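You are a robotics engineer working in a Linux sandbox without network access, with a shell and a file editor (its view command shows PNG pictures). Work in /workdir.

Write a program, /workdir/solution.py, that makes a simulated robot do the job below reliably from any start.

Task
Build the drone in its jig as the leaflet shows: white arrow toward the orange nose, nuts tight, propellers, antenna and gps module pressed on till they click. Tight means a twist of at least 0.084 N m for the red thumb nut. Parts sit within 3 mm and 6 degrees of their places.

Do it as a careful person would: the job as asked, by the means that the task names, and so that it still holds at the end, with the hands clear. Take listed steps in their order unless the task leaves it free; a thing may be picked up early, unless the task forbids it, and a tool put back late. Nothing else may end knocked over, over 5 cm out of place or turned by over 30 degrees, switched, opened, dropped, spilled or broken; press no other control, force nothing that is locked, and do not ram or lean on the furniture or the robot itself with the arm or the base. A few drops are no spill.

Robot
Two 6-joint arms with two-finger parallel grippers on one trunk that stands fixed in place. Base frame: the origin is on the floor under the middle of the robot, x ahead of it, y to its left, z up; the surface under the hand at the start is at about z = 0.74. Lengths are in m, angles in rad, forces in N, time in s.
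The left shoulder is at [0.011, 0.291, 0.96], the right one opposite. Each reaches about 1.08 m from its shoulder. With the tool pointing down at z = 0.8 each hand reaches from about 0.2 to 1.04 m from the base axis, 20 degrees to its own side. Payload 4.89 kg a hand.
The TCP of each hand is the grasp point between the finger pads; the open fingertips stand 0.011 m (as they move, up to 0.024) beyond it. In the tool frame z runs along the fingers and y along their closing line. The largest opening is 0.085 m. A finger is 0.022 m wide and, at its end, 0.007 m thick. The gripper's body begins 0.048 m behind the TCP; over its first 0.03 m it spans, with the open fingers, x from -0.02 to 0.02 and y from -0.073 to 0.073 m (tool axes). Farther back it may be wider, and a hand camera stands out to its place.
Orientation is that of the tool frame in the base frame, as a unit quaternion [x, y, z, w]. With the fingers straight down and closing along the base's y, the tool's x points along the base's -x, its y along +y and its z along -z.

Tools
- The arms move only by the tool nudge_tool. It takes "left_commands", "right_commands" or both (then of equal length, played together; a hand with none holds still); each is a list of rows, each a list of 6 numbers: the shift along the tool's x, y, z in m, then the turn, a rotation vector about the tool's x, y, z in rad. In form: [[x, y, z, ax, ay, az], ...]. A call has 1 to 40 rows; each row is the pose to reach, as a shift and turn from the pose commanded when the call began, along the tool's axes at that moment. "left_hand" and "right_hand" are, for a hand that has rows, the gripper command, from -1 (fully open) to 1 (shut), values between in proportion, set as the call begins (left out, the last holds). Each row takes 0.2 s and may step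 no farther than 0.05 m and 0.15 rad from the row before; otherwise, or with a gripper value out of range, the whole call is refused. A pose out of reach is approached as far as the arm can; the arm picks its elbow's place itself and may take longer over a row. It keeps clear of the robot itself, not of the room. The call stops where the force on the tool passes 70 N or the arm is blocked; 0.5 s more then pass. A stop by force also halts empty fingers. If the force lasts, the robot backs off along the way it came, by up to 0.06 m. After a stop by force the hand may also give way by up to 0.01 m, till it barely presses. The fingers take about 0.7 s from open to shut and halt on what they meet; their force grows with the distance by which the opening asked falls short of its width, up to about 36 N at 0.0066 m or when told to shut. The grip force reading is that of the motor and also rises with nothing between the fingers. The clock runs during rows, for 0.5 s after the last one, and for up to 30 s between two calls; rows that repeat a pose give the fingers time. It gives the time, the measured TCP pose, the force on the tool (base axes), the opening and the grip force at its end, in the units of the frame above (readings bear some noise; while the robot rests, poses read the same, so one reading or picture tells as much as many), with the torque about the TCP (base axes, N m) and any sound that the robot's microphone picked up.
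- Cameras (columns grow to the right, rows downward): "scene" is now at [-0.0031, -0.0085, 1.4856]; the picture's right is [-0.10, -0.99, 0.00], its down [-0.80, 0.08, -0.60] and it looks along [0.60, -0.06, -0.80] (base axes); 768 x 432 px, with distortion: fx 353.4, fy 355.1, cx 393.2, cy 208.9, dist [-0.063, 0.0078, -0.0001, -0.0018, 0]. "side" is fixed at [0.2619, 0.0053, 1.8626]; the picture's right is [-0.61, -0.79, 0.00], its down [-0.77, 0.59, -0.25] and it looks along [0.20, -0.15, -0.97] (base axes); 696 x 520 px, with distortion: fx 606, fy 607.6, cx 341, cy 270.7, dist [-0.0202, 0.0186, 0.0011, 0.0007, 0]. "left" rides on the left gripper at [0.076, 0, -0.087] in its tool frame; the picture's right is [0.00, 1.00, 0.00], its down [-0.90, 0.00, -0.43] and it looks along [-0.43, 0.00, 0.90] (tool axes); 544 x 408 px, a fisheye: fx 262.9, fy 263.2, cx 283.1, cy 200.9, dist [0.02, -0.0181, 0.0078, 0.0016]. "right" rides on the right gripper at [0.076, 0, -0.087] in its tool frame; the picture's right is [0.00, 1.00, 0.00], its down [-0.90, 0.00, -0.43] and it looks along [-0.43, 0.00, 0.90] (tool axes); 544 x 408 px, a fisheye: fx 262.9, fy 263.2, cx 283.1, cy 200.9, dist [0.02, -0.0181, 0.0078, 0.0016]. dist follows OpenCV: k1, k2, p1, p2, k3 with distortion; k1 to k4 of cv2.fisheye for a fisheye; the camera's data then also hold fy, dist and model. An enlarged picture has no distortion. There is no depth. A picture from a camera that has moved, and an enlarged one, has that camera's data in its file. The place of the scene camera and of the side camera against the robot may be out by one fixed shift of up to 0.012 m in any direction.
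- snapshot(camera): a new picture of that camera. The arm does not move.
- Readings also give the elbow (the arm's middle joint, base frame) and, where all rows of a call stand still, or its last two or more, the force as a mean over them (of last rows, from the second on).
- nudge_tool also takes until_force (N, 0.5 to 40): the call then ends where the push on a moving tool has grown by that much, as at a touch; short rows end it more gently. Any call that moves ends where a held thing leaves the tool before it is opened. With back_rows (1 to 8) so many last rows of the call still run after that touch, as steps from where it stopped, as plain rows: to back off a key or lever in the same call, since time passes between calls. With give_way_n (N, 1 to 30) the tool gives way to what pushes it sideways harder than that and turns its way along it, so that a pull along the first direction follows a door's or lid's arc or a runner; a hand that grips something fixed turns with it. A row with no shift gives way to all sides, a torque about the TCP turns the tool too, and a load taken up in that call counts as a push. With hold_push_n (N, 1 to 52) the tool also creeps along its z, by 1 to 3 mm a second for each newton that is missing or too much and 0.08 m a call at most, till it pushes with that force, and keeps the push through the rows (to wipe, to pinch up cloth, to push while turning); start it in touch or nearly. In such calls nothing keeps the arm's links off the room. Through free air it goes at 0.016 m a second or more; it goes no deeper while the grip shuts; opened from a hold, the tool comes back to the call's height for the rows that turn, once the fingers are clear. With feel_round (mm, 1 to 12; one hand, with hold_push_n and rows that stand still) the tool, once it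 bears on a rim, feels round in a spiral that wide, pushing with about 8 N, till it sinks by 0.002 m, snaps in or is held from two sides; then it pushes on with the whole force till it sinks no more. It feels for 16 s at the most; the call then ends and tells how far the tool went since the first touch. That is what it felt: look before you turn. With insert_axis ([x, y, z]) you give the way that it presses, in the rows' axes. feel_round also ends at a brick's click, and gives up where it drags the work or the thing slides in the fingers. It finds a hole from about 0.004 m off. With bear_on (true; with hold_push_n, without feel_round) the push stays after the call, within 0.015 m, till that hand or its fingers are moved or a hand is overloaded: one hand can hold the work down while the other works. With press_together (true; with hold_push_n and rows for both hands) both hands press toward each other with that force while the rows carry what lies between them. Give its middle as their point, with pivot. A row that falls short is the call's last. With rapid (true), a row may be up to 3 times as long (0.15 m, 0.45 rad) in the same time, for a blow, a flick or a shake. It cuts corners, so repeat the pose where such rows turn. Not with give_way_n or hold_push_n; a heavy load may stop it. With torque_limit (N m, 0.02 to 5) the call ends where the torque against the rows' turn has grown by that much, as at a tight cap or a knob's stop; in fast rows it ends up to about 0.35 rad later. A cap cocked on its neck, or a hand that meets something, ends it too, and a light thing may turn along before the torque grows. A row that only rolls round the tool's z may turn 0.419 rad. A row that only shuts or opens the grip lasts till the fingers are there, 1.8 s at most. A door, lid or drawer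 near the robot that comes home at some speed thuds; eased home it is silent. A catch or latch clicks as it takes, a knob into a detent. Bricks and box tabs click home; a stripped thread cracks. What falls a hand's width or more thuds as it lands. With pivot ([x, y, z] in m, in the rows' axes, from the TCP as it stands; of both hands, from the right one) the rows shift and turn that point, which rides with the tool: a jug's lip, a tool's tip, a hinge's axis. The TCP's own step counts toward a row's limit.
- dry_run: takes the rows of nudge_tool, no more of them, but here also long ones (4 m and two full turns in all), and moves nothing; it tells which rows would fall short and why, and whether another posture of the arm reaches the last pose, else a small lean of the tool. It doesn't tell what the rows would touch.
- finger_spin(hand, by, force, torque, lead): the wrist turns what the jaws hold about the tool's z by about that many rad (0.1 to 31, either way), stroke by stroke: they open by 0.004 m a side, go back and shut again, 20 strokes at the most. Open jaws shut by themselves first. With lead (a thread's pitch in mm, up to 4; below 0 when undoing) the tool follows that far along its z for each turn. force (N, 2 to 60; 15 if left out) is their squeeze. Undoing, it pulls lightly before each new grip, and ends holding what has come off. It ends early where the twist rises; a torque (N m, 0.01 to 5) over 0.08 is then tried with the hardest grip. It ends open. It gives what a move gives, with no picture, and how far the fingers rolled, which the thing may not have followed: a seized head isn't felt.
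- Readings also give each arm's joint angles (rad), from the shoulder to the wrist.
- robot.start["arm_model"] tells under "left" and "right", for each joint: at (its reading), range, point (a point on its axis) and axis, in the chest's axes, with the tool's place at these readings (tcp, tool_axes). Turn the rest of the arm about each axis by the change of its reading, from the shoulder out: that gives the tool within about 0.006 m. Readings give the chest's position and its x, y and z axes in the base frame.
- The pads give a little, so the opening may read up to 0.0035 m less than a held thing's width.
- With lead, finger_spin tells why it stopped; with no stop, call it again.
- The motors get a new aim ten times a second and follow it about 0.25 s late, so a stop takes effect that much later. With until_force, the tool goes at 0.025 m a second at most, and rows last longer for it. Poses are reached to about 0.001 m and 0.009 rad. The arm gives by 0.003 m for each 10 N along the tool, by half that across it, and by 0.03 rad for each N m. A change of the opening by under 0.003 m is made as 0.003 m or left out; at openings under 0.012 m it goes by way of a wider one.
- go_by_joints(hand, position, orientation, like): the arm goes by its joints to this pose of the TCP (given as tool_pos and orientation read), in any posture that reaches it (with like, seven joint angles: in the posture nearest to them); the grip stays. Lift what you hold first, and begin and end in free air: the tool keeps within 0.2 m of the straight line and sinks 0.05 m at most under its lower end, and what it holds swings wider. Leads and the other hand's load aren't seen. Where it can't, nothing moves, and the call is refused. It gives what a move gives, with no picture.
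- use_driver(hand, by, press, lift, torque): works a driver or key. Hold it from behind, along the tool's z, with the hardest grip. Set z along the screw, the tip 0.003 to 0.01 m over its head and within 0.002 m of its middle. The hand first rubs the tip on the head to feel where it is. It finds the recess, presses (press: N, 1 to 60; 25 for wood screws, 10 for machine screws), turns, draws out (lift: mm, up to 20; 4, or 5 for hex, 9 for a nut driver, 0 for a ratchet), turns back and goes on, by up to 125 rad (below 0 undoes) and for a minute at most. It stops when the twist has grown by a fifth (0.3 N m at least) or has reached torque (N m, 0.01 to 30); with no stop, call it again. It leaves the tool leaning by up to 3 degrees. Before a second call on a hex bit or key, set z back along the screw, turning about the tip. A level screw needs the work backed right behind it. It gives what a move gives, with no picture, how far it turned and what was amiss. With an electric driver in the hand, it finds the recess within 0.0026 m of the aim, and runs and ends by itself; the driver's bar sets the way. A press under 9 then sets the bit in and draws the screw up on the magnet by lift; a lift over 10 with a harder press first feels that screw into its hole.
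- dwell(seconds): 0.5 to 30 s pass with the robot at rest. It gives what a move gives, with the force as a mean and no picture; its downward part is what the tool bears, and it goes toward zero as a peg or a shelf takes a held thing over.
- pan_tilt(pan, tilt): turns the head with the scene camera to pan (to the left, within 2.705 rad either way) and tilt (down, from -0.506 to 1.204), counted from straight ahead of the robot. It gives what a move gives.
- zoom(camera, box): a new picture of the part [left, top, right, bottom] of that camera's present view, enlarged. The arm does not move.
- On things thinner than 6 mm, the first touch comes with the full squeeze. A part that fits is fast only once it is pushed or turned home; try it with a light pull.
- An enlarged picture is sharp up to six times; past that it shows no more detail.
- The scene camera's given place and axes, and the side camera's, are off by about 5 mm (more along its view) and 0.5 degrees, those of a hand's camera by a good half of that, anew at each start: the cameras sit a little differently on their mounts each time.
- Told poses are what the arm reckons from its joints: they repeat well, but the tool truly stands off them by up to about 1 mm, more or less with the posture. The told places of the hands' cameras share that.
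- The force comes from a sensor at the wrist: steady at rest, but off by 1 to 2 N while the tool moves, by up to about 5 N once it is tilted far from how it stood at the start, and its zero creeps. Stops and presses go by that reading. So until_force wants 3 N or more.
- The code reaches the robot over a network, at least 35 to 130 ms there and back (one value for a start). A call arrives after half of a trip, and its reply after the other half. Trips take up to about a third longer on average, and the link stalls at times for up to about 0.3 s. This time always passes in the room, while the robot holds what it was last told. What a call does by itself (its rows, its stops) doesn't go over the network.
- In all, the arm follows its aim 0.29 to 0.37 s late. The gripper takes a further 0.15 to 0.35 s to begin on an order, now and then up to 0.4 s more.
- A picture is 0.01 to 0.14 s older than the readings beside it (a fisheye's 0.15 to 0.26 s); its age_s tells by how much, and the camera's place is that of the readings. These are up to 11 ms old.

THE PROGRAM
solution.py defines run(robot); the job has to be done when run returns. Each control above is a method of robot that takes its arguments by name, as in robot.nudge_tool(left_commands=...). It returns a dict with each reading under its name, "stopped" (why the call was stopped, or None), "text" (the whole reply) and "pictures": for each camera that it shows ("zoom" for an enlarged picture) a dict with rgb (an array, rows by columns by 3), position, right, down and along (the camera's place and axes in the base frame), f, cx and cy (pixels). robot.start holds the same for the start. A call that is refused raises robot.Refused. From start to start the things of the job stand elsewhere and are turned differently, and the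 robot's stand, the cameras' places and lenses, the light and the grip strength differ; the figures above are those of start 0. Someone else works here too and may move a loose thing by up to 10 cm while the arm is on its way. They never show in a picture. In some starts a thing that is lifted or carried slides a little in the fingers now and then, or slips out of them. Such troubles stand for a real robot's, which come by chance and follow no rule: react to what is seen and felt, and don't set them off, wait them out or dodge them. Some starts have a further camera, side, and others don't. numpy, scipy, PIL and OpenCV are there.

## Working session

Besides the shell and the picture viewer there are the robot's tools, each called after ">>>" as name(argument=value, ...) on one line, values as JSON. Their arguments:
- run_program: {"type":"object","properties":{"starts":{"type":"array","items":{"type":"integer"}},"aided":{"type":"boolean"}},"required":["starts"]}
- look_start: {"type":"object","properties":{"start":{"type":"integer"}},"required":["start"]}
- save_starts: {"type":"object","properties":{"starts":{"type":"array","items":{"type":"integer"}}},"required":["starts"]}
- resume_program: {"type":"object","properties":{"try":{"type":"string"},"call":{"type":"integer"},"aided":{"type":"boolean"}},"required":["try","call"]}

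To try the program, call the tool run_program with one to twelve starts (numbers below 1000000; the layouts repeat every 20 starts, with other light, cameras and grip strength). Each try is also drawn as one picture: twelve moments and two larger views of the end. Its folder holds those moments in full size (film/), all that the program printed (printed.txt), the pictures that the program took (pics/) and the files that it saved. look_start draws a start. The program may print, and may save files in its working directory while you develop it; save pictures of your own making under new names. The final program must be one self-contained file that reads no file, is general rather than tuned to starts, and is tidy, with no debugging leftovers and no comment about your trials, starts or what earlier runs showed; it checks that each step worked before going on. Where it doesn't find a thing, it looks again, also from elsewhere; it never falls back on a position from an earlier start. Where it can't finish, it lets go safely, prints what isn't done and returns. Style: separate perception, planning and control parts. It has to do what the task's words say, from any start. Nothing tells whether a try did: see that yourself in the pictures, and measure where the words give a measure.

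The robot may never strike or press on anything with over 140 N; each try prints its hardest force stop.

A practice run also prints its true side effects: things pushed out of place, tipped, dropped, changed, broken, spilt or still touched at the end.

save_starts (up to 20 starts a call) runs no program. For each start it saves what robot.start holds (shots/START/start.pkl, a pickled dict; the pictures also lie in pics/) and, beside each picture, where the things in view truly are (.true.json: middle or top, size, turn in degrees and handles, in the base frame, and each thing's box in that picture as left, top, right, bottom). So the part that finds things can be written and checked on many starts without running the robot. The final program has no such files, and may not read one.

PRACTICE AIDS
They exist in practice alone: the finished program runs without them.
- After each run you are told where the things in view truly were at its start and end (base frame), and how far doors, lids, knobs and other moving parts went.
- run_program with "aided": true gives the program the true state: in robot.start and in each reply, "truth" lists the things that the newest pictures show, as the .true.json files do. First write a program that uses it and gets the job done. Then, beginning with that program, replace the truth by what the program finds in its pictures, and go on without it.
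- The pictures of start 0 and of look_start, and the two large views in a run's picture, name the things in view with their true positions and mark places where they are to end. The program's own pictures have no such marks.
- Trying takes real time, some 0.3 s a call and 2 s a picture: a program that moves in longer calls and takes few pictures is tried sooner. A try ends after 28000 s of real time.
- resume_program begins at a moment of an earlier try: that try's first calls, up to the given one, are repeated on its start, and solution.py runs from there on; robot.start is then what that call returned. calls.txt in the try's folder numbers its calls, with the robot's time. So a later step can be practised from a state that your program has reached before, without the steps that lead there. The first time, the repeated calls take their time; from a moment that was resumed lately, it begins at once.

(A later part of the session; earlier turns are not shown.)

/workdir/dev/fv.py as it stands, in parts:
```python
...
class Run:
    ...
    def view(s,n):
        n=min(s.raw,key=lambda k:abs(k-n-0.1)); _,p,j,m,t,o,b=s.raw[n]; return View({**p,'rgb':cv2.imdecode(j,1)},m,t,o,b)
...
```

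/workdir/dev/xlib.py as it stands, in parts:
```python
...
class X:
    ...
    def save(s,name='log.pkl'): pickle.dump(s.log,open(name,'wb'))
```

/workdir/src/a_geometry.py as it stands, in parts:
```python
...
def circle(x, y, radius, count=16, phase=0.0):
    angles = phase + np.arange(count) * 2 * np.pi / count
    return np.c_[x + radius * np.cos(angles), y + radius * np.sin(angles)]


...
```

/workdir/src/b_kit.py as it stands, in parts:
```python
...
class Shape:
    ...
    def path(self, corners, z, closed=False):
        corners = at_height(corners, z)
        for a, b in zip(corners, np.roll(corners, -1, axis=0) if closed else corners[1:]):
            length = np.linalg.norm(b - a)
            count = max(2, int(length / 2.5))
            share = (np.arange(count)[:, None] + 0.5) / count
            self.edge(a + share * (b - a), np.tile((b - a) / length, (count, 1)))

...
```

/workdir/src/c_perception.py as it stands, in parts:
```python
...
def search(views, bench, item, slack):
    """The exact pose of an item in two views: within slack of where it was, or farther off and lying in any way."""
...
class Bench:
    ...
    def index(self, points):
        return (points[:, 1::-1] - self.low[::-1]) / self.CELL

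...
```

```bash
cd /workdir && python3 - <<'EOF'
import re
for run,a,b in (('024_start72',514,572),):
    T=open(f'runs/{run}/texts.txt').read()
    for blk in re.split(r'\n(?=\[\d+\] )',T):
        n=int(blk[1:blk.index(']')])
        if a<=n<=b:
            g=lambda k:(re.search(k+r': (.*)',blk) or [0,''])[1]
            h='right' if 'right_mean' in blk or 'right joints allow' in blk else 'left'
            print(n,g('clock'),h[0],g(h+'_tool_pos'),g(h+'_ft_force'),g(h+'_wrist_torque'),g(h+'_grip_width'),g(h+'_grasp_force'),g(h+'_joint angles').split(',')[-1],g('stopped')[:60],g('heard'))
EOF
```

```text
515 984.3 r [0.7182, -0.4513, 1.0511] [0.3, 0.1, 0.5] [-0.03, 0.08, -0.02] 0.0847 0.0  -0.258]  
516 985.5 r [0.7183, -0.4513, 1.051] [-0.1, 0.4, 0.7] [-0.07, 0.03, -0.02] 0.0847 0.1  -0.258]  
517 987.6 l [0.766, 0.0141, 0.8242] [-0.7, -0.6, 0.3] [0.09, -0.1, -0.02] 0.02 0.0  0.08]  
518 988.9 r [0.7183, -0.4514, 1.051] [-0.2, 0.6, 0.8] [-0.12, 0.02, -0.02] 0.0847 0.0  -0.258]  
519 990.1 r [0.7182, -0.4514, 1.051] [-0.1, 0.5, 0.5] [-0.09, 0.02, -0.02] 0.0847 0.0  -0.258]  
520 991.4 r [0.7183, -0.4514, 1.051] [-0.2, 0.4, 0.7] [-0.08, 0.01, -0.02] 0.0847 0.0  -0.258]  
521 992.6 r [0.7183, -0.4514, 1.051] [0.1, 0.5, 0.6] [-0.09, 0.05, -0.02] 0.0847 0.0  -0.258]  
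522 993.9 r [0.7183, -0.4514, 1.051] [-0.2, 0.6, 0.5] [-0.11, 0.0, -0.02] 0.0847 0.1  -0.258]  
523 995.1 r [0.7183, -0.4514, 1.051] [-0.1, 0.7, 0.5] [-0.11, 0.02, -0.03] 0.0847 0.0  -0.258]  
524 996.4 r [0.7183, -0.4514, 1.051] [0.3, 0.3, 0.6] [-0.06, 0.07, -0.02] 0.0847 0.2  -0.258]  
525 997.6 r [0.7183, -0.4514, 1.051] [0.0, 0.7, 0.6] [-0.11, 0.05, -0.02] 0.0847 0.1  -0.258]  
526 999.3 r [0.7183, -0.4513, 1.051] [-0.2, 0.3, 0.6] [-0.05, 0.0, -0.02] 0.0847 0.0  -0.258]  
527 1000.6 r [0.7183, -0.4512, 1.0511] [-0.5, 0.0, 0.1] [-0.01, -0.05, -0.01] 0.0847 0.0  -0.258]  
528 1002.5 r [0.7183, -0.4513, 1.051] [-0.1, 0.2, -0.4] [-0.03, 0.02, -0.01] 0.0847 0.0  -0.258]  
529 1003.7 r [0.7183, -0.4513, 1.0511] [0.0, 0.0, -0.1] [-0.01, 0.03, -0.01] 0.0847 0.0  -0.258]  
530 1005.8 l [0.8286, 0.0124, 0.8231] [-1.0, 0.1, 0.1] [-0.01, -0.14, -0.03] 0.0205 0.0  0.065]  
531 1007.0 r [0.7183, -0.4513, 1.051] [0.0, 0.3, -0.4] [-0.06, 0.02, -0.02] 0.0847 0.0  -0.258]  
532 1008.3 r [0.7183, -0.4514, 1.051] [-0.1, 0.3, 0.0] [-0.05, 0.02, -0.01] 0.0847 0.0  -0.258]  
533 1009.5 r [0.7183, -0.4513, 1.051] [0.0, 0.0, -0.2] [-0.02, 0.03, -0.01] 0.0847 0.1  -0.258]  
534 1010.8 r [0.7183, -0.4513, 1.0511] [-0.1, 0.2, -0.3] [-0.04, 0.02, -0.01] 0.0847 0.0  -0.258]  
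535 1012.0 r [0.7183, -0.4513, 1.0511] [0.0, 0.2, -0.2] [-0.04, 0.02, -0.01] 0.0847 0.0  -0.258]  
536 1013.3 r [0.7183, -0.4513, 1.051] [-0.1, 0.3, -0.3] [-0.05, 0.02, -0.01] 0.0847 0.0  -0.258]  
537 1014.5 r [0.7183, -0.4513, 1.0511] [0.1, 0.3, -0.3] [-0.05, 0.03, -0.01] 0.0847 0.1  -0.258]  
538 1015.8 r [0.7182, -0.4513, 1.0511] [0.1, 0.4, -0.2] [-0.06, 0.05, -0.01] 0.0847 0.1  -0.258]  
539 1017.0 r [0.7182, -0.4513, 1.0511] [0.1, 0.3, -0.3] [-0.05, 0.05, -0.01] 0.0847 0.0  -0.258]  
540 1018.5 l [0.8278, 0.0129, 0.8231] [-0.6, -0.6, -0.1] [0.04, -0.06, -0.13] 0.0123 39.7  0.248]  
541 1019.8 r [0.7183, -0.4513, 1.051] [0.1, 0.3, -0.5] [-0.05, 0.04, -0.01] 0.0847 0.1  -0.258]  
542 1021.1 r [0.7182, -0.4513, 1.0511] [-0.1, 0.2, 0.4] [-0.04, 0.02, -0.02] 0.0847 0.0  -0.258]  
543 1023.7 r [0.7181, -0.4515, 1.0509] [-0.1, -0.7, 0.4] [0.08, 0.02, 0.01] 0.0847 0.1  -0.258]  
544 1026.6 r [0.8275, -0.0522, 0.8432] [-0.1, -0.4, -0.1] [0.03, 0.01, 0.0] 0.0205 0.1  0.035]  
545 1027.9 r [0.8276, -0.0521, 0.8433] [-0.5, -0.3, -0.1] [0.03, -0.05, -0.01] 0.0205 0.0  0.035]  
546 1029.9 r [0.8275, -0.0519, 0.8237] [-0.2, -0.5, 0.1] [0.06, -0.01, 0.01] 0.0205 0.0  0.035]  
547 1031.2 r [0.8276, -0.0519, 0.8238] [0.0, -0.4, 0.0] [0.06, 0.03, 0.01] 0.0132 40.0  0.035]  
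548 1032.4 r [0.8275, -0.0519, 0.8238] [-0.2, -0.9, -0.1] [0.12, 0.01, 0.08] 0.0132 39.9  0.068]  
549 1033.7 r [0.8275, -0.0519, 0.8238] [0.0, -0.4, 1.0] [0.06, 0.02, 0.08] 0.0132 39.8  0.101]  
550 1035.0 r [0.8275, -0.0519, 0.8238] [0.1, 0.7, 0.3] [-0.09, 0.02, 0.07] 0.0132 40.0  0.136]  
551 1036.2 r [0.8275, -0.0519, 0.8238] [0.2, 0.5, -0.2] [-0.06, 0.06, 0.08] 0.0132 39.1  0.175]  
552 1037.5 r [0.8275, -0.0519, 0.8238] [-0.2, 0.5, -0.2] [-0.07, 0.0, 0.07] 0.0132 40.0  0.208]  
553 1038.7 r [0.8275, -0.0519, 0.8238] [0.0, 0.2, 0.9] [-0.01, 0.03, 0.07] 0.0132 39.8  0.244]  
554 1040.0 r [0.8275, -0.0519, 0.8238] [-0.3, -0.2, -0.3] [0.01, 0.0, 0.11] 0.0132 39.7  0.276]  
555 1041.2 r [0.8272, -0.0518, 0.8238] [-2.3, -0.3, -0.5] [-0.09, -0.33, 0.29] 0.0132 40.0  0.311]  
556 1042.9 r [0.827, -0.0525, 0.8244] [-2.5, 0.5, 0.9] [0.05, -0.05, 0.09] 0.0211 0.3  0.316]  
557 1044.1 r [0.8271, -0.052, 0.8543] [-0.6, -0.5, -0.6] [0.06, -0.07, -0.02] 0.0211 0.1  0.319]  
558 1046.4 r [0.7646, -0.0515, 0.8433] [-1.0, 0.0, 0.3] [0.0, -0.12, -0.01] 0.0211 0.1  0.061]  
559 1047.7 r [0.7646, -0.0515, 0.8433] [-0.7, 0.1, 0.6] [-0.02, -0.09, 0.0] 0.0211 0.1  0.061]  
560 1049.7 r [0.764, -0.0513, 0.8242] [-0.3, -0.2, 0.4] [0.03, -0.03, 0.0] 0.0211 0.0  0.061]  
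561 1051.0 r [0.7641, -0.0517, 0.8242] [0.1, -2.0, 1.6] [0.03, 0.02, 0.02] 0.0128 39.8  0.07]  
562 1052.2 r [0.7642, -0.0516, 0.8242] [-0.1, -3.0, 1.6] [-0.08, 0.03, -0.01] 0.0128 39.9  0.033]  
563 1053.5 r [0.7642, -0.0516, 0.8242] [-0.9, -3.0, 0.7] [-0.05, -0.05, -0.03] 0.0128 39.8  0.0]  
564 1054.8 r [0.7642, -0.0516, 0.8242] [-1.1, -1.0, 0.1] [0.05, -0.15, -0.04] 0.0123 40.0  -0.037]  
565 1056.0 r [0.7643, -0.0515, 0.8243] [-0.2, -2.9, 0.4] [0.01, 0.03, -0.06] 0.0123 39.6  -0.072]  
566 1057.2 r [0.7643, -0.0516, 0.8243] [-0.1, -1.1, 0.4] [0.1, 0.01, -0.04] 0.0123 39.8  -0.106]  
567 1058.5 r [0.7643, -0.0516, 0.8243] [-0.8, -0.1, 0.1] [-0.01, -0.1, -0.03] 0.0123 39.5  -0.143]  
568 1059.9 r [0.7643, -0.0516, 0.8243] [-0.6, -0.1, 0.0] [0.0, -0.05, -0.04] 0.0123 40.1  -0.176]  
569 1061.1 r [0.7643, -0.0516, 0.8243] [-0.4, -0.5, -0.4] [0.05, -0.04, -0.03] 0.0123 39.8  -0.211]  
570 1062.1 r [0.7643, -0.0516, 0.8243] [-0.8, -0.3, -0.1] [0.03, -0.09, -0.12] 0.0123 39.9  -0.192]  
571 1063.4 r [0.7643, -0.0516, 0.8243] [-0.7, -0.1, -0.1] [0.01, -0.09, 0.0] 0.0205 0.1  -0.202]  
572 1064.6 r [0.7644, -0.0515, 0.8544] [-0.4, -0.5, -0.6] [0.06, -0.02, -0.02] 0.0205 0.0  -0.202]  
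```

```bash
cd /workdir/dev && cat fv.py; K=0.5 C=4 python3 fv.py 024_80 10 12 3 7 19 21 23 25
```

```text
# python3 fv.py run n [n ...]   draws the fits made at these call numbers (n:k = only the k-th fit), or the plain view
from lib import *
import glob,os
SH={s.name:s for s in [FRAME]+PARTS}
def loadall(p):
    out=[]
    if not os.path.exists(p): return out
    with open(p,'rb') as f:
        while True:
            try: out.append(pickle.load(f))
            except EOFError: return out
def rundir(r): return sorted(glob.glob(f'/workdir/runs/{r}*'))[0] if '_' not in r else '/workdir/runs/'+r.replace('_','_start') if 'start' not in r else '/workdir/runs/'+r
class Run:
    def __init__(s,r):
        s.d=rundir(r); s.raw={e[0]:e for e in loadall(s.d+'/views.pkl')}; s.fits=loadall(s.d+'/fits.pkl')
        for f in s.fits: f['others']=[(p,SH[n].solids) for p,n in f['others']]
    def view(s,n):
        n=min(s.raw,key=lambda k:abs(k-n-0.1)); _,p,j,m,t,o,b=s.raw[n]; return View({**p,'rgb':cv2.imdecode(j,1)},m,t,o,b)
if __name__=='__main__':
    ims=[]; k=float(os.environ.get('K',1)); cols=int(os.environ.get('C',3))
    for a in sys.argv[1:]:
        if '_' in a or (len(a)==3 and a[0]=='0') or a[0]=='r': R=Run(a.lstrip('r')); continue
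        plain=a.endswith('p'); a=a.rstrip('p')
        n=int(a.split(':')[0]); fs=[f for f in R.fits if f['n']==n]
        if ':' in a: fs=[fs[int(a.split(':')[1])]]
        best={}
        for f in fs:
            if f['shape'] not in best or f['support']>best[f['shape']]['support']: best[f['shape']]=f
        v=R.view(n); im=cv2.resize(v.rgb[...,::-1],None,fx=k,fy=k,interpolation=cv2.INTER_CUBIC).copy()
        if not plain:
            for f in best.values(): draw(v,SH[f['shape']],f['pose'],f['others'],im,k)
        cv2.putText(im,f"{os.path.basename(R.d)} {n} "+' '.join(f"{f['support']:.2f}" for f in best.values()),(25,14),0,0.45,(255,255,0),1)
        ims.append(im)
    mont(ims,'/tmp/a.png',min(cols,len(ims)),label=False)
```

View /tmp/a.png

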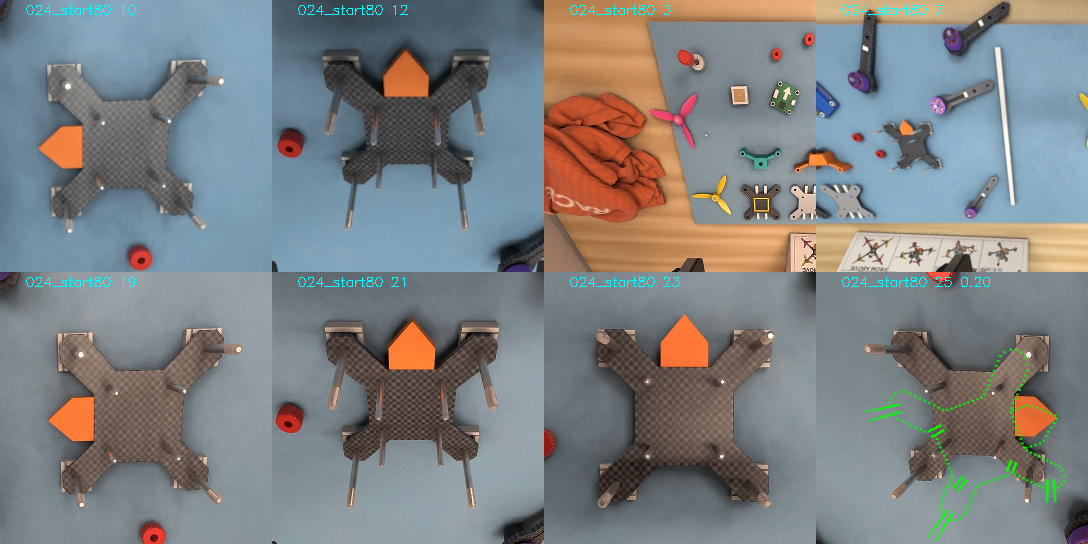

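>>> save_starts(starts=[1000,1001,1002,1003,1004,1005,1006,1007,1008,1009,1010,1011,1012,1013,1014,1015,1016,1017,1018,1019])

```text
shots/1000: start.pkl, pics/000_scene.true.json, pics/000_right.true.json, pics/000_left.true.json, pics/000_side.true.json
shots/1001: start.pkl, pics/000_scene.true.json, pics/000_right.true.json, pics/000_left.true.json, pics/000_side.true.json
shots/1002: start.pkl, pics/000_scene.true.json, pics/000_right.true.json, pics/000_left.true.json, pics/000_side.true.json
shots/1003: start.pkl, pics/000_scene.true.json, pics/000_right.true.json, pics/000_left.true.json, pics/000_side.true.json
shots/1004: start.pkl, pics/000_scene.true.json, pics/000_right.true.json, pics/000_left.true.json, pics/000_side.true.json
shots/1005: start.pkl, pics/000_scene.true.json, pics/000_right.true.json, pics/000_left.true.json, pics/000_side.true.json
shots/1006: start.pkl, pics/000_scene.true.json, pics/000_right.true.json, pics/000_left.true.json, pics/000_side.true.json
shots/1007: start.pkl, pics/000_scene.true.json, pics/000_right.true.json, pics/000_left.true.json, pics/000_side.true.json
shots/1008: start.pkl, pics/000_scene.true.json, pics/000_right.true.json, pics/000_left.true.json, pics/000_side.true.json
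shots/1009: start.pkl, pics/000_scene.true.json, pics/000_right.true.json, pics/000_left.true.json, pics/000_side.true.json
shots/1010: start.pkl, pics/000_scene.true.json, pics/000_right.true.json, pics/000_left.true.json, pics/000_side.true.json
shots/1011: start.pkl, pics/000_scene.true.json, pics/000_right.true.json, pics/000_left.true.json, pics/000_side.true.json
shots/1012: start.pkl, pics/000_scene.true.json, pics/000_right.true.json, pics/000_left.true.json, pics/000_side.true.json
shots/1013: start.pkl, pics/000_scene.true.json, pics/000_right.true.json, pics/000_left.true.json, pics/000_side.true.json
shots/1014: start.pkl, pics/000_scene.true.json, pics/000_right.true.json, pics/000_left.true.json, pics/000_side.true.json
shots/1015: start.pkl, pics/000_scene.true.json, pics/000_right.true.json, pics/000_left.true.json, pics/000_side.true.json
shots/1016: start.pkl, pics/000_scene.true.json, pics/000_right.true.json, pics/000_left.true.json, pics/000_side.true.json
shots/1017: start.pkl, pics/000_scene.true.json, pics/000_right.true.json, pics/000_left.true.json, pics/000_side.true.json
shots/1018: start.pkl, pics/000_scene.true.json, pics/000_right.true.json, pics/000_left.true.json, pics/000_side.true.json
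shots/1019: start.pkl, pics/000_scene.true.json, pics/000_right.true.json, pics/000_left.true.json, pics/000_side.true.json
```

```bash
cd /workdir/dev && cat > cast1.py <<'EOF'
from fv import *
def mode(rgb):
    s=cv2.blur(rgb.astype(np.float32),(3,3))[::6,::6].reshape(-1,3)+1
    uv=np.log(s[:,[0,2]]/s[:,1:2]); ok=(s.max(1)>50)&(uv[:,1]-uv[:,0]>-0.05)
    H,_,_=np.histogram2d(*uv[ok].T,bins=60,range=[[-.9,.3],[-.4,.8]]); H=cv2.GaussianBlur(H,(0,0),1.5)
    i,j=np.unravel_index(H.argmax(),H.shape); c=np.array([-.9+(i+.5)*.02,-.4+(j+.5)*.02])
    m=ok&(np.linalg.norm(uv-c,axis=1)<0.07)
    return np.median(uv[m],axis=0),np.median(s[m].max(1)),m.mean()
if __name__=='__main__':
  for r in ['024_80','024_72','024_73','024_78']:
    R=Run(r)
    ks=sorted(R.raw)
    print(r)
    for k in ks[:12]+ks[20::25]:
        uv,val,sh=mode(R.view(k).rgb); print(f"  {k}:{uv[0]:.2f},{uv[1]:.2f},{val:.0f},{sh:.2f}",end='')
    print()
EOF
python3 cast1.py
```

```text
024_80
  3:-0.08,0.04,150,0.31  4:-0.07,0.04,162,0.60  7:-0.23,0.13,191,0.59  8:-0.21,0.12,188,0.35  10:-0.23,0.13,175,0.77  12:-0.23,0.13,162,0.76  14:-0.23,0.13,137,0.73  16:-0.23,0.12,161,0.78  19:-0.08,0.04,149,0.75  21:-0.09,0.05,151,0.74  23:-0.08,0.05,132,0.71  25:-0.08,0.04,139,0.77  44:-0.22,0.12,182,0.35  97:-0.08,0.04,136,0.77  151:-0.22,0.13,178,0.58  201:-0.08,0.05,129,0.71  250:-0.07,0.04,150,0.62  301:-0.09,0.04,140,0.75  351:-0.08,0.04,146,0.32  401:-0.07,0.04,155,0.75  450:-0.21,0.12,185,0.15
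024_72
  3:-0.15,0.04,158,0.60  4:-0.14,0.03,164,0.36  7:-0.20,0.09,159,0.31  8:-0.19,0.08,169,0.60  10:-0.20,0.08,174,0.80  12:-0.21,0.09,168,0.78  14:-0.20,0.08,177,0.77  16:-0.20,0.08,160,0.81  19:-0.15,0.03,156,0.80  21:-0.16,0.04,159,0.78  23:-0.15,0.04,159,0.78  25:-0.15,0.03,152,0.81  51:-0.14,0.03,130,0.47  136:-0.20,0.09,147,0.39  217:-0.20,0.09,152,0.34  365:-0.22,0.09,115,0.61  441:-0.16,0.04,138,0.69
024_73
  3:-0.23,0.15,157,0.63  4:-0.23,0.15,135,0.36  7:-0.23,0.17,148,0.33  8:-0.22,0.16,173,0.63  10:-0.23,0.17,144,0.75  12:-0.24,0.18,155,0.73  14:-0.23,0.17,140,0.74  16:-0.22,0.17,146,0.71  19:-0.23,0.16,131,0.73  21:-0.23,0.16,137,0.71  23:-0.23,0.16,136,0.73  25:-0.23,0.16,133,0.71  56:-0.23,0.16,143,0.53  144:-0.23,0.17,145,0.40  223:-0.23,0.17,150,0.41  335:-0.23,0.17,148,0.91  444:-0.23,0.18,137,0.26  529:-0.22,0.18,146,0.58
024_78
  3:-0.20,0.09,175,0.31  4:-0.19,0.09,188,0.62  7:-0.21,0.12,185,0.63  8:-0.20,0.12,187,0.37  10:-0.22,0.12,158,0.78  12:-0.22,0.13,144,0.73  14:-0.21,0.12,155,0.73  16:-0.22,0.12,152,0.78  19:-0.20,0.10,198,0.79  21:-0.22,0.10,167,0.72  23:-0.21,0.10,147,0.73  25:-0.21,0.10,164,0.76  55:-0.22,0.12,154,0.50  129:-0.21,0.10,158,0.83  219:-0.21,0.10,163,0.35  344:-0.21,0.10,188,0.35  442:-0.22,0.13,156,0.55
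```

>>> save_starts(starts=[1020,1021,1022,1023,1024,1025,1026,1027,1028,1029,1030,1031,1032,1033,1034,1035,1036,1037,1038,1039])

```text
shots/1020: start.pkl, pics/000_scene.true.json, pics/000_right.true.json, pics/000_left.true.json, pics/000_side.true.json
shots/1021: start.pkl, pics/000_scene.true.json, pics/000_right.true.json, pics/000_left.true.json, pics/000_side.true.json
shots/1022: start.pkl, pics/000_scene.true.json, pics/000_right.true.json, pics/000_left.true.json, pics/000_side.true.json
shots/1023: start.pkl, pics/000_scene.true.json, pics/000_right.true.json, pics/000_left.true.json, pics/000_side.true.json
shots/1024: start.pkl, pics/000_scene.true.json, pics/000_right.true.json, pics/000_left.true.json, pics/000_side.true.json
shots/1025: start.pkl, pics/000_scene.true.json, pics/000_right.true.json, pics/000_left.true.json, pics/000_side.true.json
shots/1026: start.pkl, pics/000_scene.true.json, pics/000_right.true.json, pics/000_left.true.json, pics/000_side.true.json
shots/1027: start.pkl, pics/000_scene.true.json, pics/000_right.true.json, pics/000_left.true.json, pics/000_side.true.json
shots/1028: start.pkl, pics/000_scene.true.json, pics/000_right.true.json, pics/000_left.true.json, pics/000_side.true.json
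shots/1029: start.pkl, pics/000_scene.true.json, pics/000_right.true.json, pics/000_left.true.json, pics/000_side.true.json
shots/1030: start.pkl, pics/000_scene.true.json, pics/000_right.true.json, pics/000_left.true.json, pics/000_side.true.json
shots/1031: start.pkl, pics/000_scene.true.json, pics/000_right.true.json, pics/000_left.true.json, pics/000_side.true.json
shots/1032: start.pkl, pics/000_scene.true.json, pics/000_right.true.json, pics/000_left.true.json, pics/000_side.true.json
shots/1033: start.pkl, pics/000_scene.true.json, pics/000_right.true.json, pics/000_left.true.json, pics/000_side.true.json
shots/1034: start.pkl, pics/000_scene.true.json, pics/000_right.true.json, pics/000_left.true.json, pics/000_side.true.json
shots/1035: start.pkl, pics/000_scene.true.json, pics/000_right.true.json, pics/000_left.true.json, pics/000_side.true.json
shots/1036: start.pkl, pics/000_scene.true.json, pics/000_right.true.json, pics/000_left.true.json, pics/000_side.true.json
shots/1037: start.pkl, pics/000_scene.true.json, pics/000_right.true.json, pics/000_left.true.json, pics/000_side.true.json
shots/1038: start.pkl, pics/000_scene.true.json, pics/000_right.true.json, pics/000_left.true.json, pics/000_side.true.json
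shots/1039: start.pkl, pics/000_scene.true.json, pics/000_right.true.json, pics/000_left.true.json, pics/000_side.true.json
```

>>> save_starts(starts=[1040,1041,1042,1043,1044,1045,1046,1047,1048,1049,1050,1051,1052,1053,1054,1055,1056,1057,1058,1059])

```text
shots/1040: start.pkl, pics/000_scene.true.json, pics/000_right.true.json, pics/000_left.true.json, pics/000_side.true.json
shots/1041: start.pkl, pics/000_scene.true.json, pics/000_right.true.json, pics/000_left.true.json, pics/000_side.true.json
shots/1042: start.pkl, pics/000_scene.true.json, pics/000_right.true.json, pics/000_left.true.json, pics/000_side.true.json
shots/1043: start.pkl, pics/000_scene.true.json, pics/000_right.true.json, pics/000_left.true.json, pics/000_side.true.json
shots/1044: start.pkl, pics/000_scene.true.json, pics/000_right.true.json, pics/000_left.true.json, pics/000_side.true.json
shots/1045: start.pkl, pics/000_scene.true.json, pics/000_right.true.json, pics/000_left.true.json, pics/000_side.true.json
shots/1046: start.pkl, pics/000_scene.true.json, pics/000_right.true.json, pics/000_left.true.json, pics/000_side.true.json
shots/1047: start.pkl, pics/000_scene.true.json, pics/000_right.true.json, pics/000_left.true.json, pics/000_side.true.json
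shots/1048: start.pkl, pics/000_scene.true.json, pics/000_right.true.json, pics/000_left.true.json, pics/000_side.true.json
shots/1049: start.pkl, pics/000_scene.true.json, pics/000_right.true.json, pics/000_left.true.json, pics/000_side.true.json
shots/1050: start.pkl, pics/000_scene.true.json, pics/000_right.true.json, pics/000_left.true.json, pics/000_side.true.json
shots/1051: start.pkl, pics/000_scene.true.json, pics/000_right.true.json, pics/000_left.true.json, pics/000_side.true.json
shots/1052: start.pkl, pics/000_scene.true.json, pics/000_right.true.json, pics/000_left.true.json, pics/000_side.true.json
shots/1053: start.pkl, pics/000_scene.true.json, pics/000_right.true.json, pics/000_left.true.json, pics/000_side.true.json
shots/1054: start.pkl, pics/000_scene.true.json, pics/000_right.true.json, pics/000_left.true.json, pics/000_side.true.json
shots/1055: start.pkl, pics/000_scene.true.json, pics/000_right.true.json, pics/000_left.true.json, pics/000_side.true.json
shots/1056: start.pkl, pics/000_scene.true.json, pics/000_right.true.json, pics/000_left.true.json, pics/000_side.true.json
shots/1057: start.pkl, pics/000_scene.true.json, pics/000_right.true.json, pics/000_left.true.json, pics/000_side.true.json
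shots/1058: start.pkl, pics/000_scene.true.json, pics/000_right.true.json, pics/000_left.true.json, pics/000_side.true.json
shots/1059: start.pkl, pics/000_scene.true.json, pics/000_right.true.json, pics/000_left.true.json, pics/000_side.true.json
```

>>> save_starts(starts=[1060,1061,1062,1063,1064,1065,1066,1067,1068,1069,1070,1071,1072,1073,1074,1075,1076,1077,1078,1079])

```text
shots/1060: start.pkl, pics/000_scene.true.json, pics/000_right.true.json, pics/000_left.true.json, pics/000_side.true.json
shots/1061: start.pkl, pics/000_scene.true.json, pics/000_right.true.json, pics/000_left.true.json, pics/000_side.true.json
shots/1062: start.pkl, pics/000_scene.true.json, pics/000_right.true.json, pics/000_left.true.json, pics/000_side.true.json
shots/1063: start.pkl, pics/000_scene.true.json, pics/000_right.true.json, pics/000_left.true.json, pics/000_side.true.json
shots/1064: start.pkl, pics/000_scene.true.json, pics/000_right.true.json, pics/000_left.true.json, pics/000_side.true.json
shots/1065: start.pkl, pics/000_scene.true.json, pics/000_right.true.json, pics/000_left.true.json, pics/000_side.true.json
shots/1066: start.pkl, pics/000_scene.true.json, pics/000_right.true.json, pics/000_left.true.json, pics/000_side.true.json
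shots/1067: start.pkl, pics/000_scene.true.json, pics/000_right.true.json, pics/000_left.true.json, pics/000_side.true.json
shots/1068: start.pkl, pics/000_scene.true.json, pics/000_right.true.json, pics/000_left.true.json, pics/000_side.true.json
shots/1069: start.pkl, pics/000_scene.true.json, pics/000_right.true.json, pics/000_left.true.json, pics/000_side.true.json
shots/1070: start.pkl, pics/000_scene.true.json, pics/000_right.true.json, pics/000_left.true.json, pics/000_side.true.json
shots/1071: start.pkl, pics/000_scene.true.json, pics/000_right.true.json, pics/000_left.true.json, pics/000_side.true.json
shots/1072: start.pkl, pics/000_scene.true.json, pics/000_right.true.json, pics/000_left.true.json, pics/000_side.true.json
shots/1073: start.pkl, pics/000_scene.true.json, pics/000_right.true.json, pics/000_left.true.json, pics/000_side.true.json
shots/1074: start.pkl, pics/000_scene.true.json, pics/000_right.true.json, pics/000_left.true.json, pics/000_side.true.json
shots/1075: start.pkl, pics/000_scene.true.json, pics/000_right.true.json, pics/000_left.true.json, pics/000_side.true.json
shots/1076: start.pkl, pics/000_scene.true.json, pics/000_right.true.json, pics/000_left.true.json, pics/000_side.true.json
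shots/1077: start.pkl, pics/000_scene.true.json, pics/000_right.true.json, pics/000_left.true.json, pics/000_side.true.json
shots/1078: start.pkl, pics/000_scene.true.json, pics/000_right.true.json, pics/000_left.true.json, pics/000_side.true.json
shots/1079: start.pkl, pics/000_scene.true.json, pics/000_right.true.json, pics/000_left.true.json, pics/000_side.true.json
```

>>> save_starts(starts=[1080,1081,1082,1083,1084,1085,1086,1087,1088,1089,1090,1091,1092,1093,1094,1095,1096,1097,1098,1099])

```text
shots/1080: start.pkl, pics/000_scene.true.json, pics/000_right.true.json, pics/000_left.true.json, pics/000_side.true.json
shots/1081: start.pkl, pics/000_scene.true.json, pics/000_right.true.json, pics/000_left.true.json, pics/000_side.true.json
shots/1082: start.pkl, pics/000_scene.true.json, pics/000_right.true.json, pics/000_left.true.json, pics/000_side.true.json
shots/1083: start.pkl, pics/000_scene.true.json, pics/000_right.true.json, pics/000_left.true.json, pics/000_side.true.json
shots/1084: start.pkl, pics/000_scene.true.json, pics/000_right.true.json, pics/000_left.true.json, pics/000_side.true.json
shots/1085: start.pkl, pics/000_scene.true.json, pics/000_right.true.json, pics/000_left.true.json, pics/000_side.true.json
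shots/1086: start.pkl, pics/000_scene.true.json, pics/000_right.true.json, pics/000_left.true.json, pics/000_side.true.json
shots/1087: start.pkl, pics/000_scene.true.json, pics/000_right.true.json, pics/000_left.true.json, pics/000_side.true.json
shots/1088: start.pkl, pics/000_scene.true.json, pics/000_right.true.json, pics/000_left.true.json, pics/000_side.true.json
shots/1089: start.pkl, pics/000_scene.true.json, pics/000_right.true.json, pics/000_left.true.json, pics/000_side.true.json
shots/1090: start.pkl, pics/000_scene.true.json, pics/000_right.true.json, pics/000_left.true.json, pics/000_side.true.json
shots/1091: start.pkl, pics/000_scene.true.json, pics/000_right.true.json, pics/000_left.true.json, pics/000_side.true.json
shots/1092: start.pkl, pics/000_scene.true.json, pics/000_right.true.json, pics/000_left.true.json, pics/000_side.true.json
shots/1093: start.pkl, pics/000_scene.true.json, pics/000_right.true.json, pics/000_left.true.json, pics/000_side.true.json
shots/1094: start.pkl, pics/000_scene.true.json, pics/000_right.true.json, pics/000_left.true.json, pics/000_side.true.json
shots/1095: start.pkl, pics/000_scene.true.json, pics/000_right.true.json, pics/000_left.true.json, pics/000_side.true.json
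shots/1096: start.pkl, pics/000_scene.true.json, pics/000_right.true.json, pics/000_left.true.json, pics/000_side.true.json
shots/1097: start.pkl, pics/000_scene.true.json, pics/000_right.true.json, pics/000_left.true.json, pics/000_side.true.json
shots/1098: start.pkl, pics/000_scene.true.json, pics/000_right.true.json, pics/000_left.true.json, pics/000_side.true.json
shots/1099: start.pkl, pics/000_scene.true.json, pics/000_right.true.json, pics/000_left.true.json, pics/000_side.true.json
```

```bash
cd /workdir/dev && cat > cast2.py <<'EOF'
from cast1 import *
import json
files={}
for d in sorted(glob.glob('/workdir/shots/*'))+sorted(glob.glob('/workdir/runs/0*_start*')):
    s=d.split('start')[-1] if 'runs' in d else d.split('/')[-1]
    if s.isdigit() and os.path.exists(d+'/pics/000_left.png'): files.setdefault(int(s),d)
rows=[]
for s,d in sorted(files.items()):
    for c in ('left','right'):
        rgb=cv2.imread(f'{d}/pics/000_{c}.png')[...,::-1]
        uv,val,sh=mode(rgb)
        g=cv2.cvtColor(rgb,cv2.COLOR_RGB2GRAY).astype(np.float32)
        sm=cv2.blur(rgb.astype(np.float32),(5,5))+1
        m=(np.linalg.norm(np.log(sm[...,[0,2]]/sm[...,1:2])-uv,axis=2)<0.05)&(sm.max(2)>50)
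        m=cv2.erode(m.astype(np.uint8),np.ones((7,7)))>0
        noise=1.48*np.median(np.abs((g-cv2.blur(g,(5,5)))[m])) if m.sum()>50 else 0
        e=np.abs(cv2.Laplacian(cv2.GaussianBlur(g,(0,0),0.7),cv2.CV_32F)); e2=np.abs(cv2.Laplacian(cv2.GaussianBlur(g,(0,0),2),cv2.CV_32F))
        rows.append((s,c=='right',*uv,val,sh,noise,np.percentile(e,99.5)/np.percentile(e2,99.5),(rgb.max(2)>=254).mean()))
a=np.array(rows,float); np.save('/tmp/cams.npy',a); pickle.dump(files,open('/tmp/files.pkl','wb'))
print(len(a))
for k,n in enumerate('u v val share noise sharp clip'.split()):
    o=np.argsort(a[:,k+2]); f=lambda i:f"{int(a[i,0])}{'lr'[int(a[i,1])]}:{a[i,k+2]:.2f}"
    print(n,'med %.2f sd %.2f'%(np.median(a[:,k+2]),a[:,k+2].std()),*map(f,o[:7]),'...',*map(f,o[-7:]))
im=np.full((500,500,3),255,np.uint8)
for r in a: cv2.circle(im,(int((r[2]+.5)*800),int((0.45-r[3])*800)),2,(0,0,255) if r[0]>=1000 else (255,0,0),-1)
cv2.circle(im,(400,360),5,(0,0,0),1)
cv2.imwrite('/tmp/b.png',im)
EOF
python3 cast2.py
```

```text
368
u med -0.21 sd 0.05 1000l:-0.31 18r:-0.31 55l:-0.30 1019l:-0.30 1012l:-0.29 1013r:-0.29 1085r:-0.29 ... 1031l:0.00 32l:0.00 48r:0.01 1074r:0.01 48l:0.02 44r:0.02 1009r:0.03
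v med 0.13 sd 0.04 1092r:-0.02 64r:-0.02 1029r:-0.01 32l:-0.00 44r:-0.00 1087r:-0.00 1008r:-0.00 ... 1021r:0.20 9l:0.20 1006r:0.21 1012l:0.21 1021l:0.21 1061l:0.21 3l:0.27
val med 199.89 sd 25.44 48l:80.67 1087r:112.78 1092r:119.00 1008r:121.11 64r:123.11 1009r:126.11 1074r:127.89 ... 1060r:250.33 0l:250.39 1097r:251.89 1017l:254.56 1037l:254.89 1062l:255.22 75l:255.44
share med 0.20 sd 0.05 8l:0.11 81r:0.12 32l:0.12 61r:0.12 54r:0.12 1072l:0.13 1061r:0.13 ... 1090l:0.32 83l:0.32 60l:0.32 1065l:0.33 65l:0.34 1079l:0.36 36l:0.36
noise med 1.24 sd 0.46 1r:0.77 1098l:0.77 25l:0.77 1066l:0.77 38l:0.77 47l:0.77 1079r:0.77 ... 1090r:2.37 1081l:2.37 1046r:2.37 54r:2.37 1075r:2.37 1050r:2.37 66r:2.37
sharp med 4.22 sd 0.76 80l:2.75 81l:2.76 1004l:2.79 1027r:2.81 1048l:2.82 1010r:2.83 40r:2.88 ... 16l:5.67 1010l:5.67 2r:5.69 61l:5.74 16r:5.75 1014l:5.80 80r:5.86
clip med 0.00 sd 0.07 1099r:0.00 1l:0.00 1r:0.00 1095r:0.00 25r:0.00 26l:0.00 26r:0.00 ... 32l:0.27 1006l:0.28 1062l:0.32 1017l:0.37 75l:0.38 1037l:0.42 0l:0.43
```

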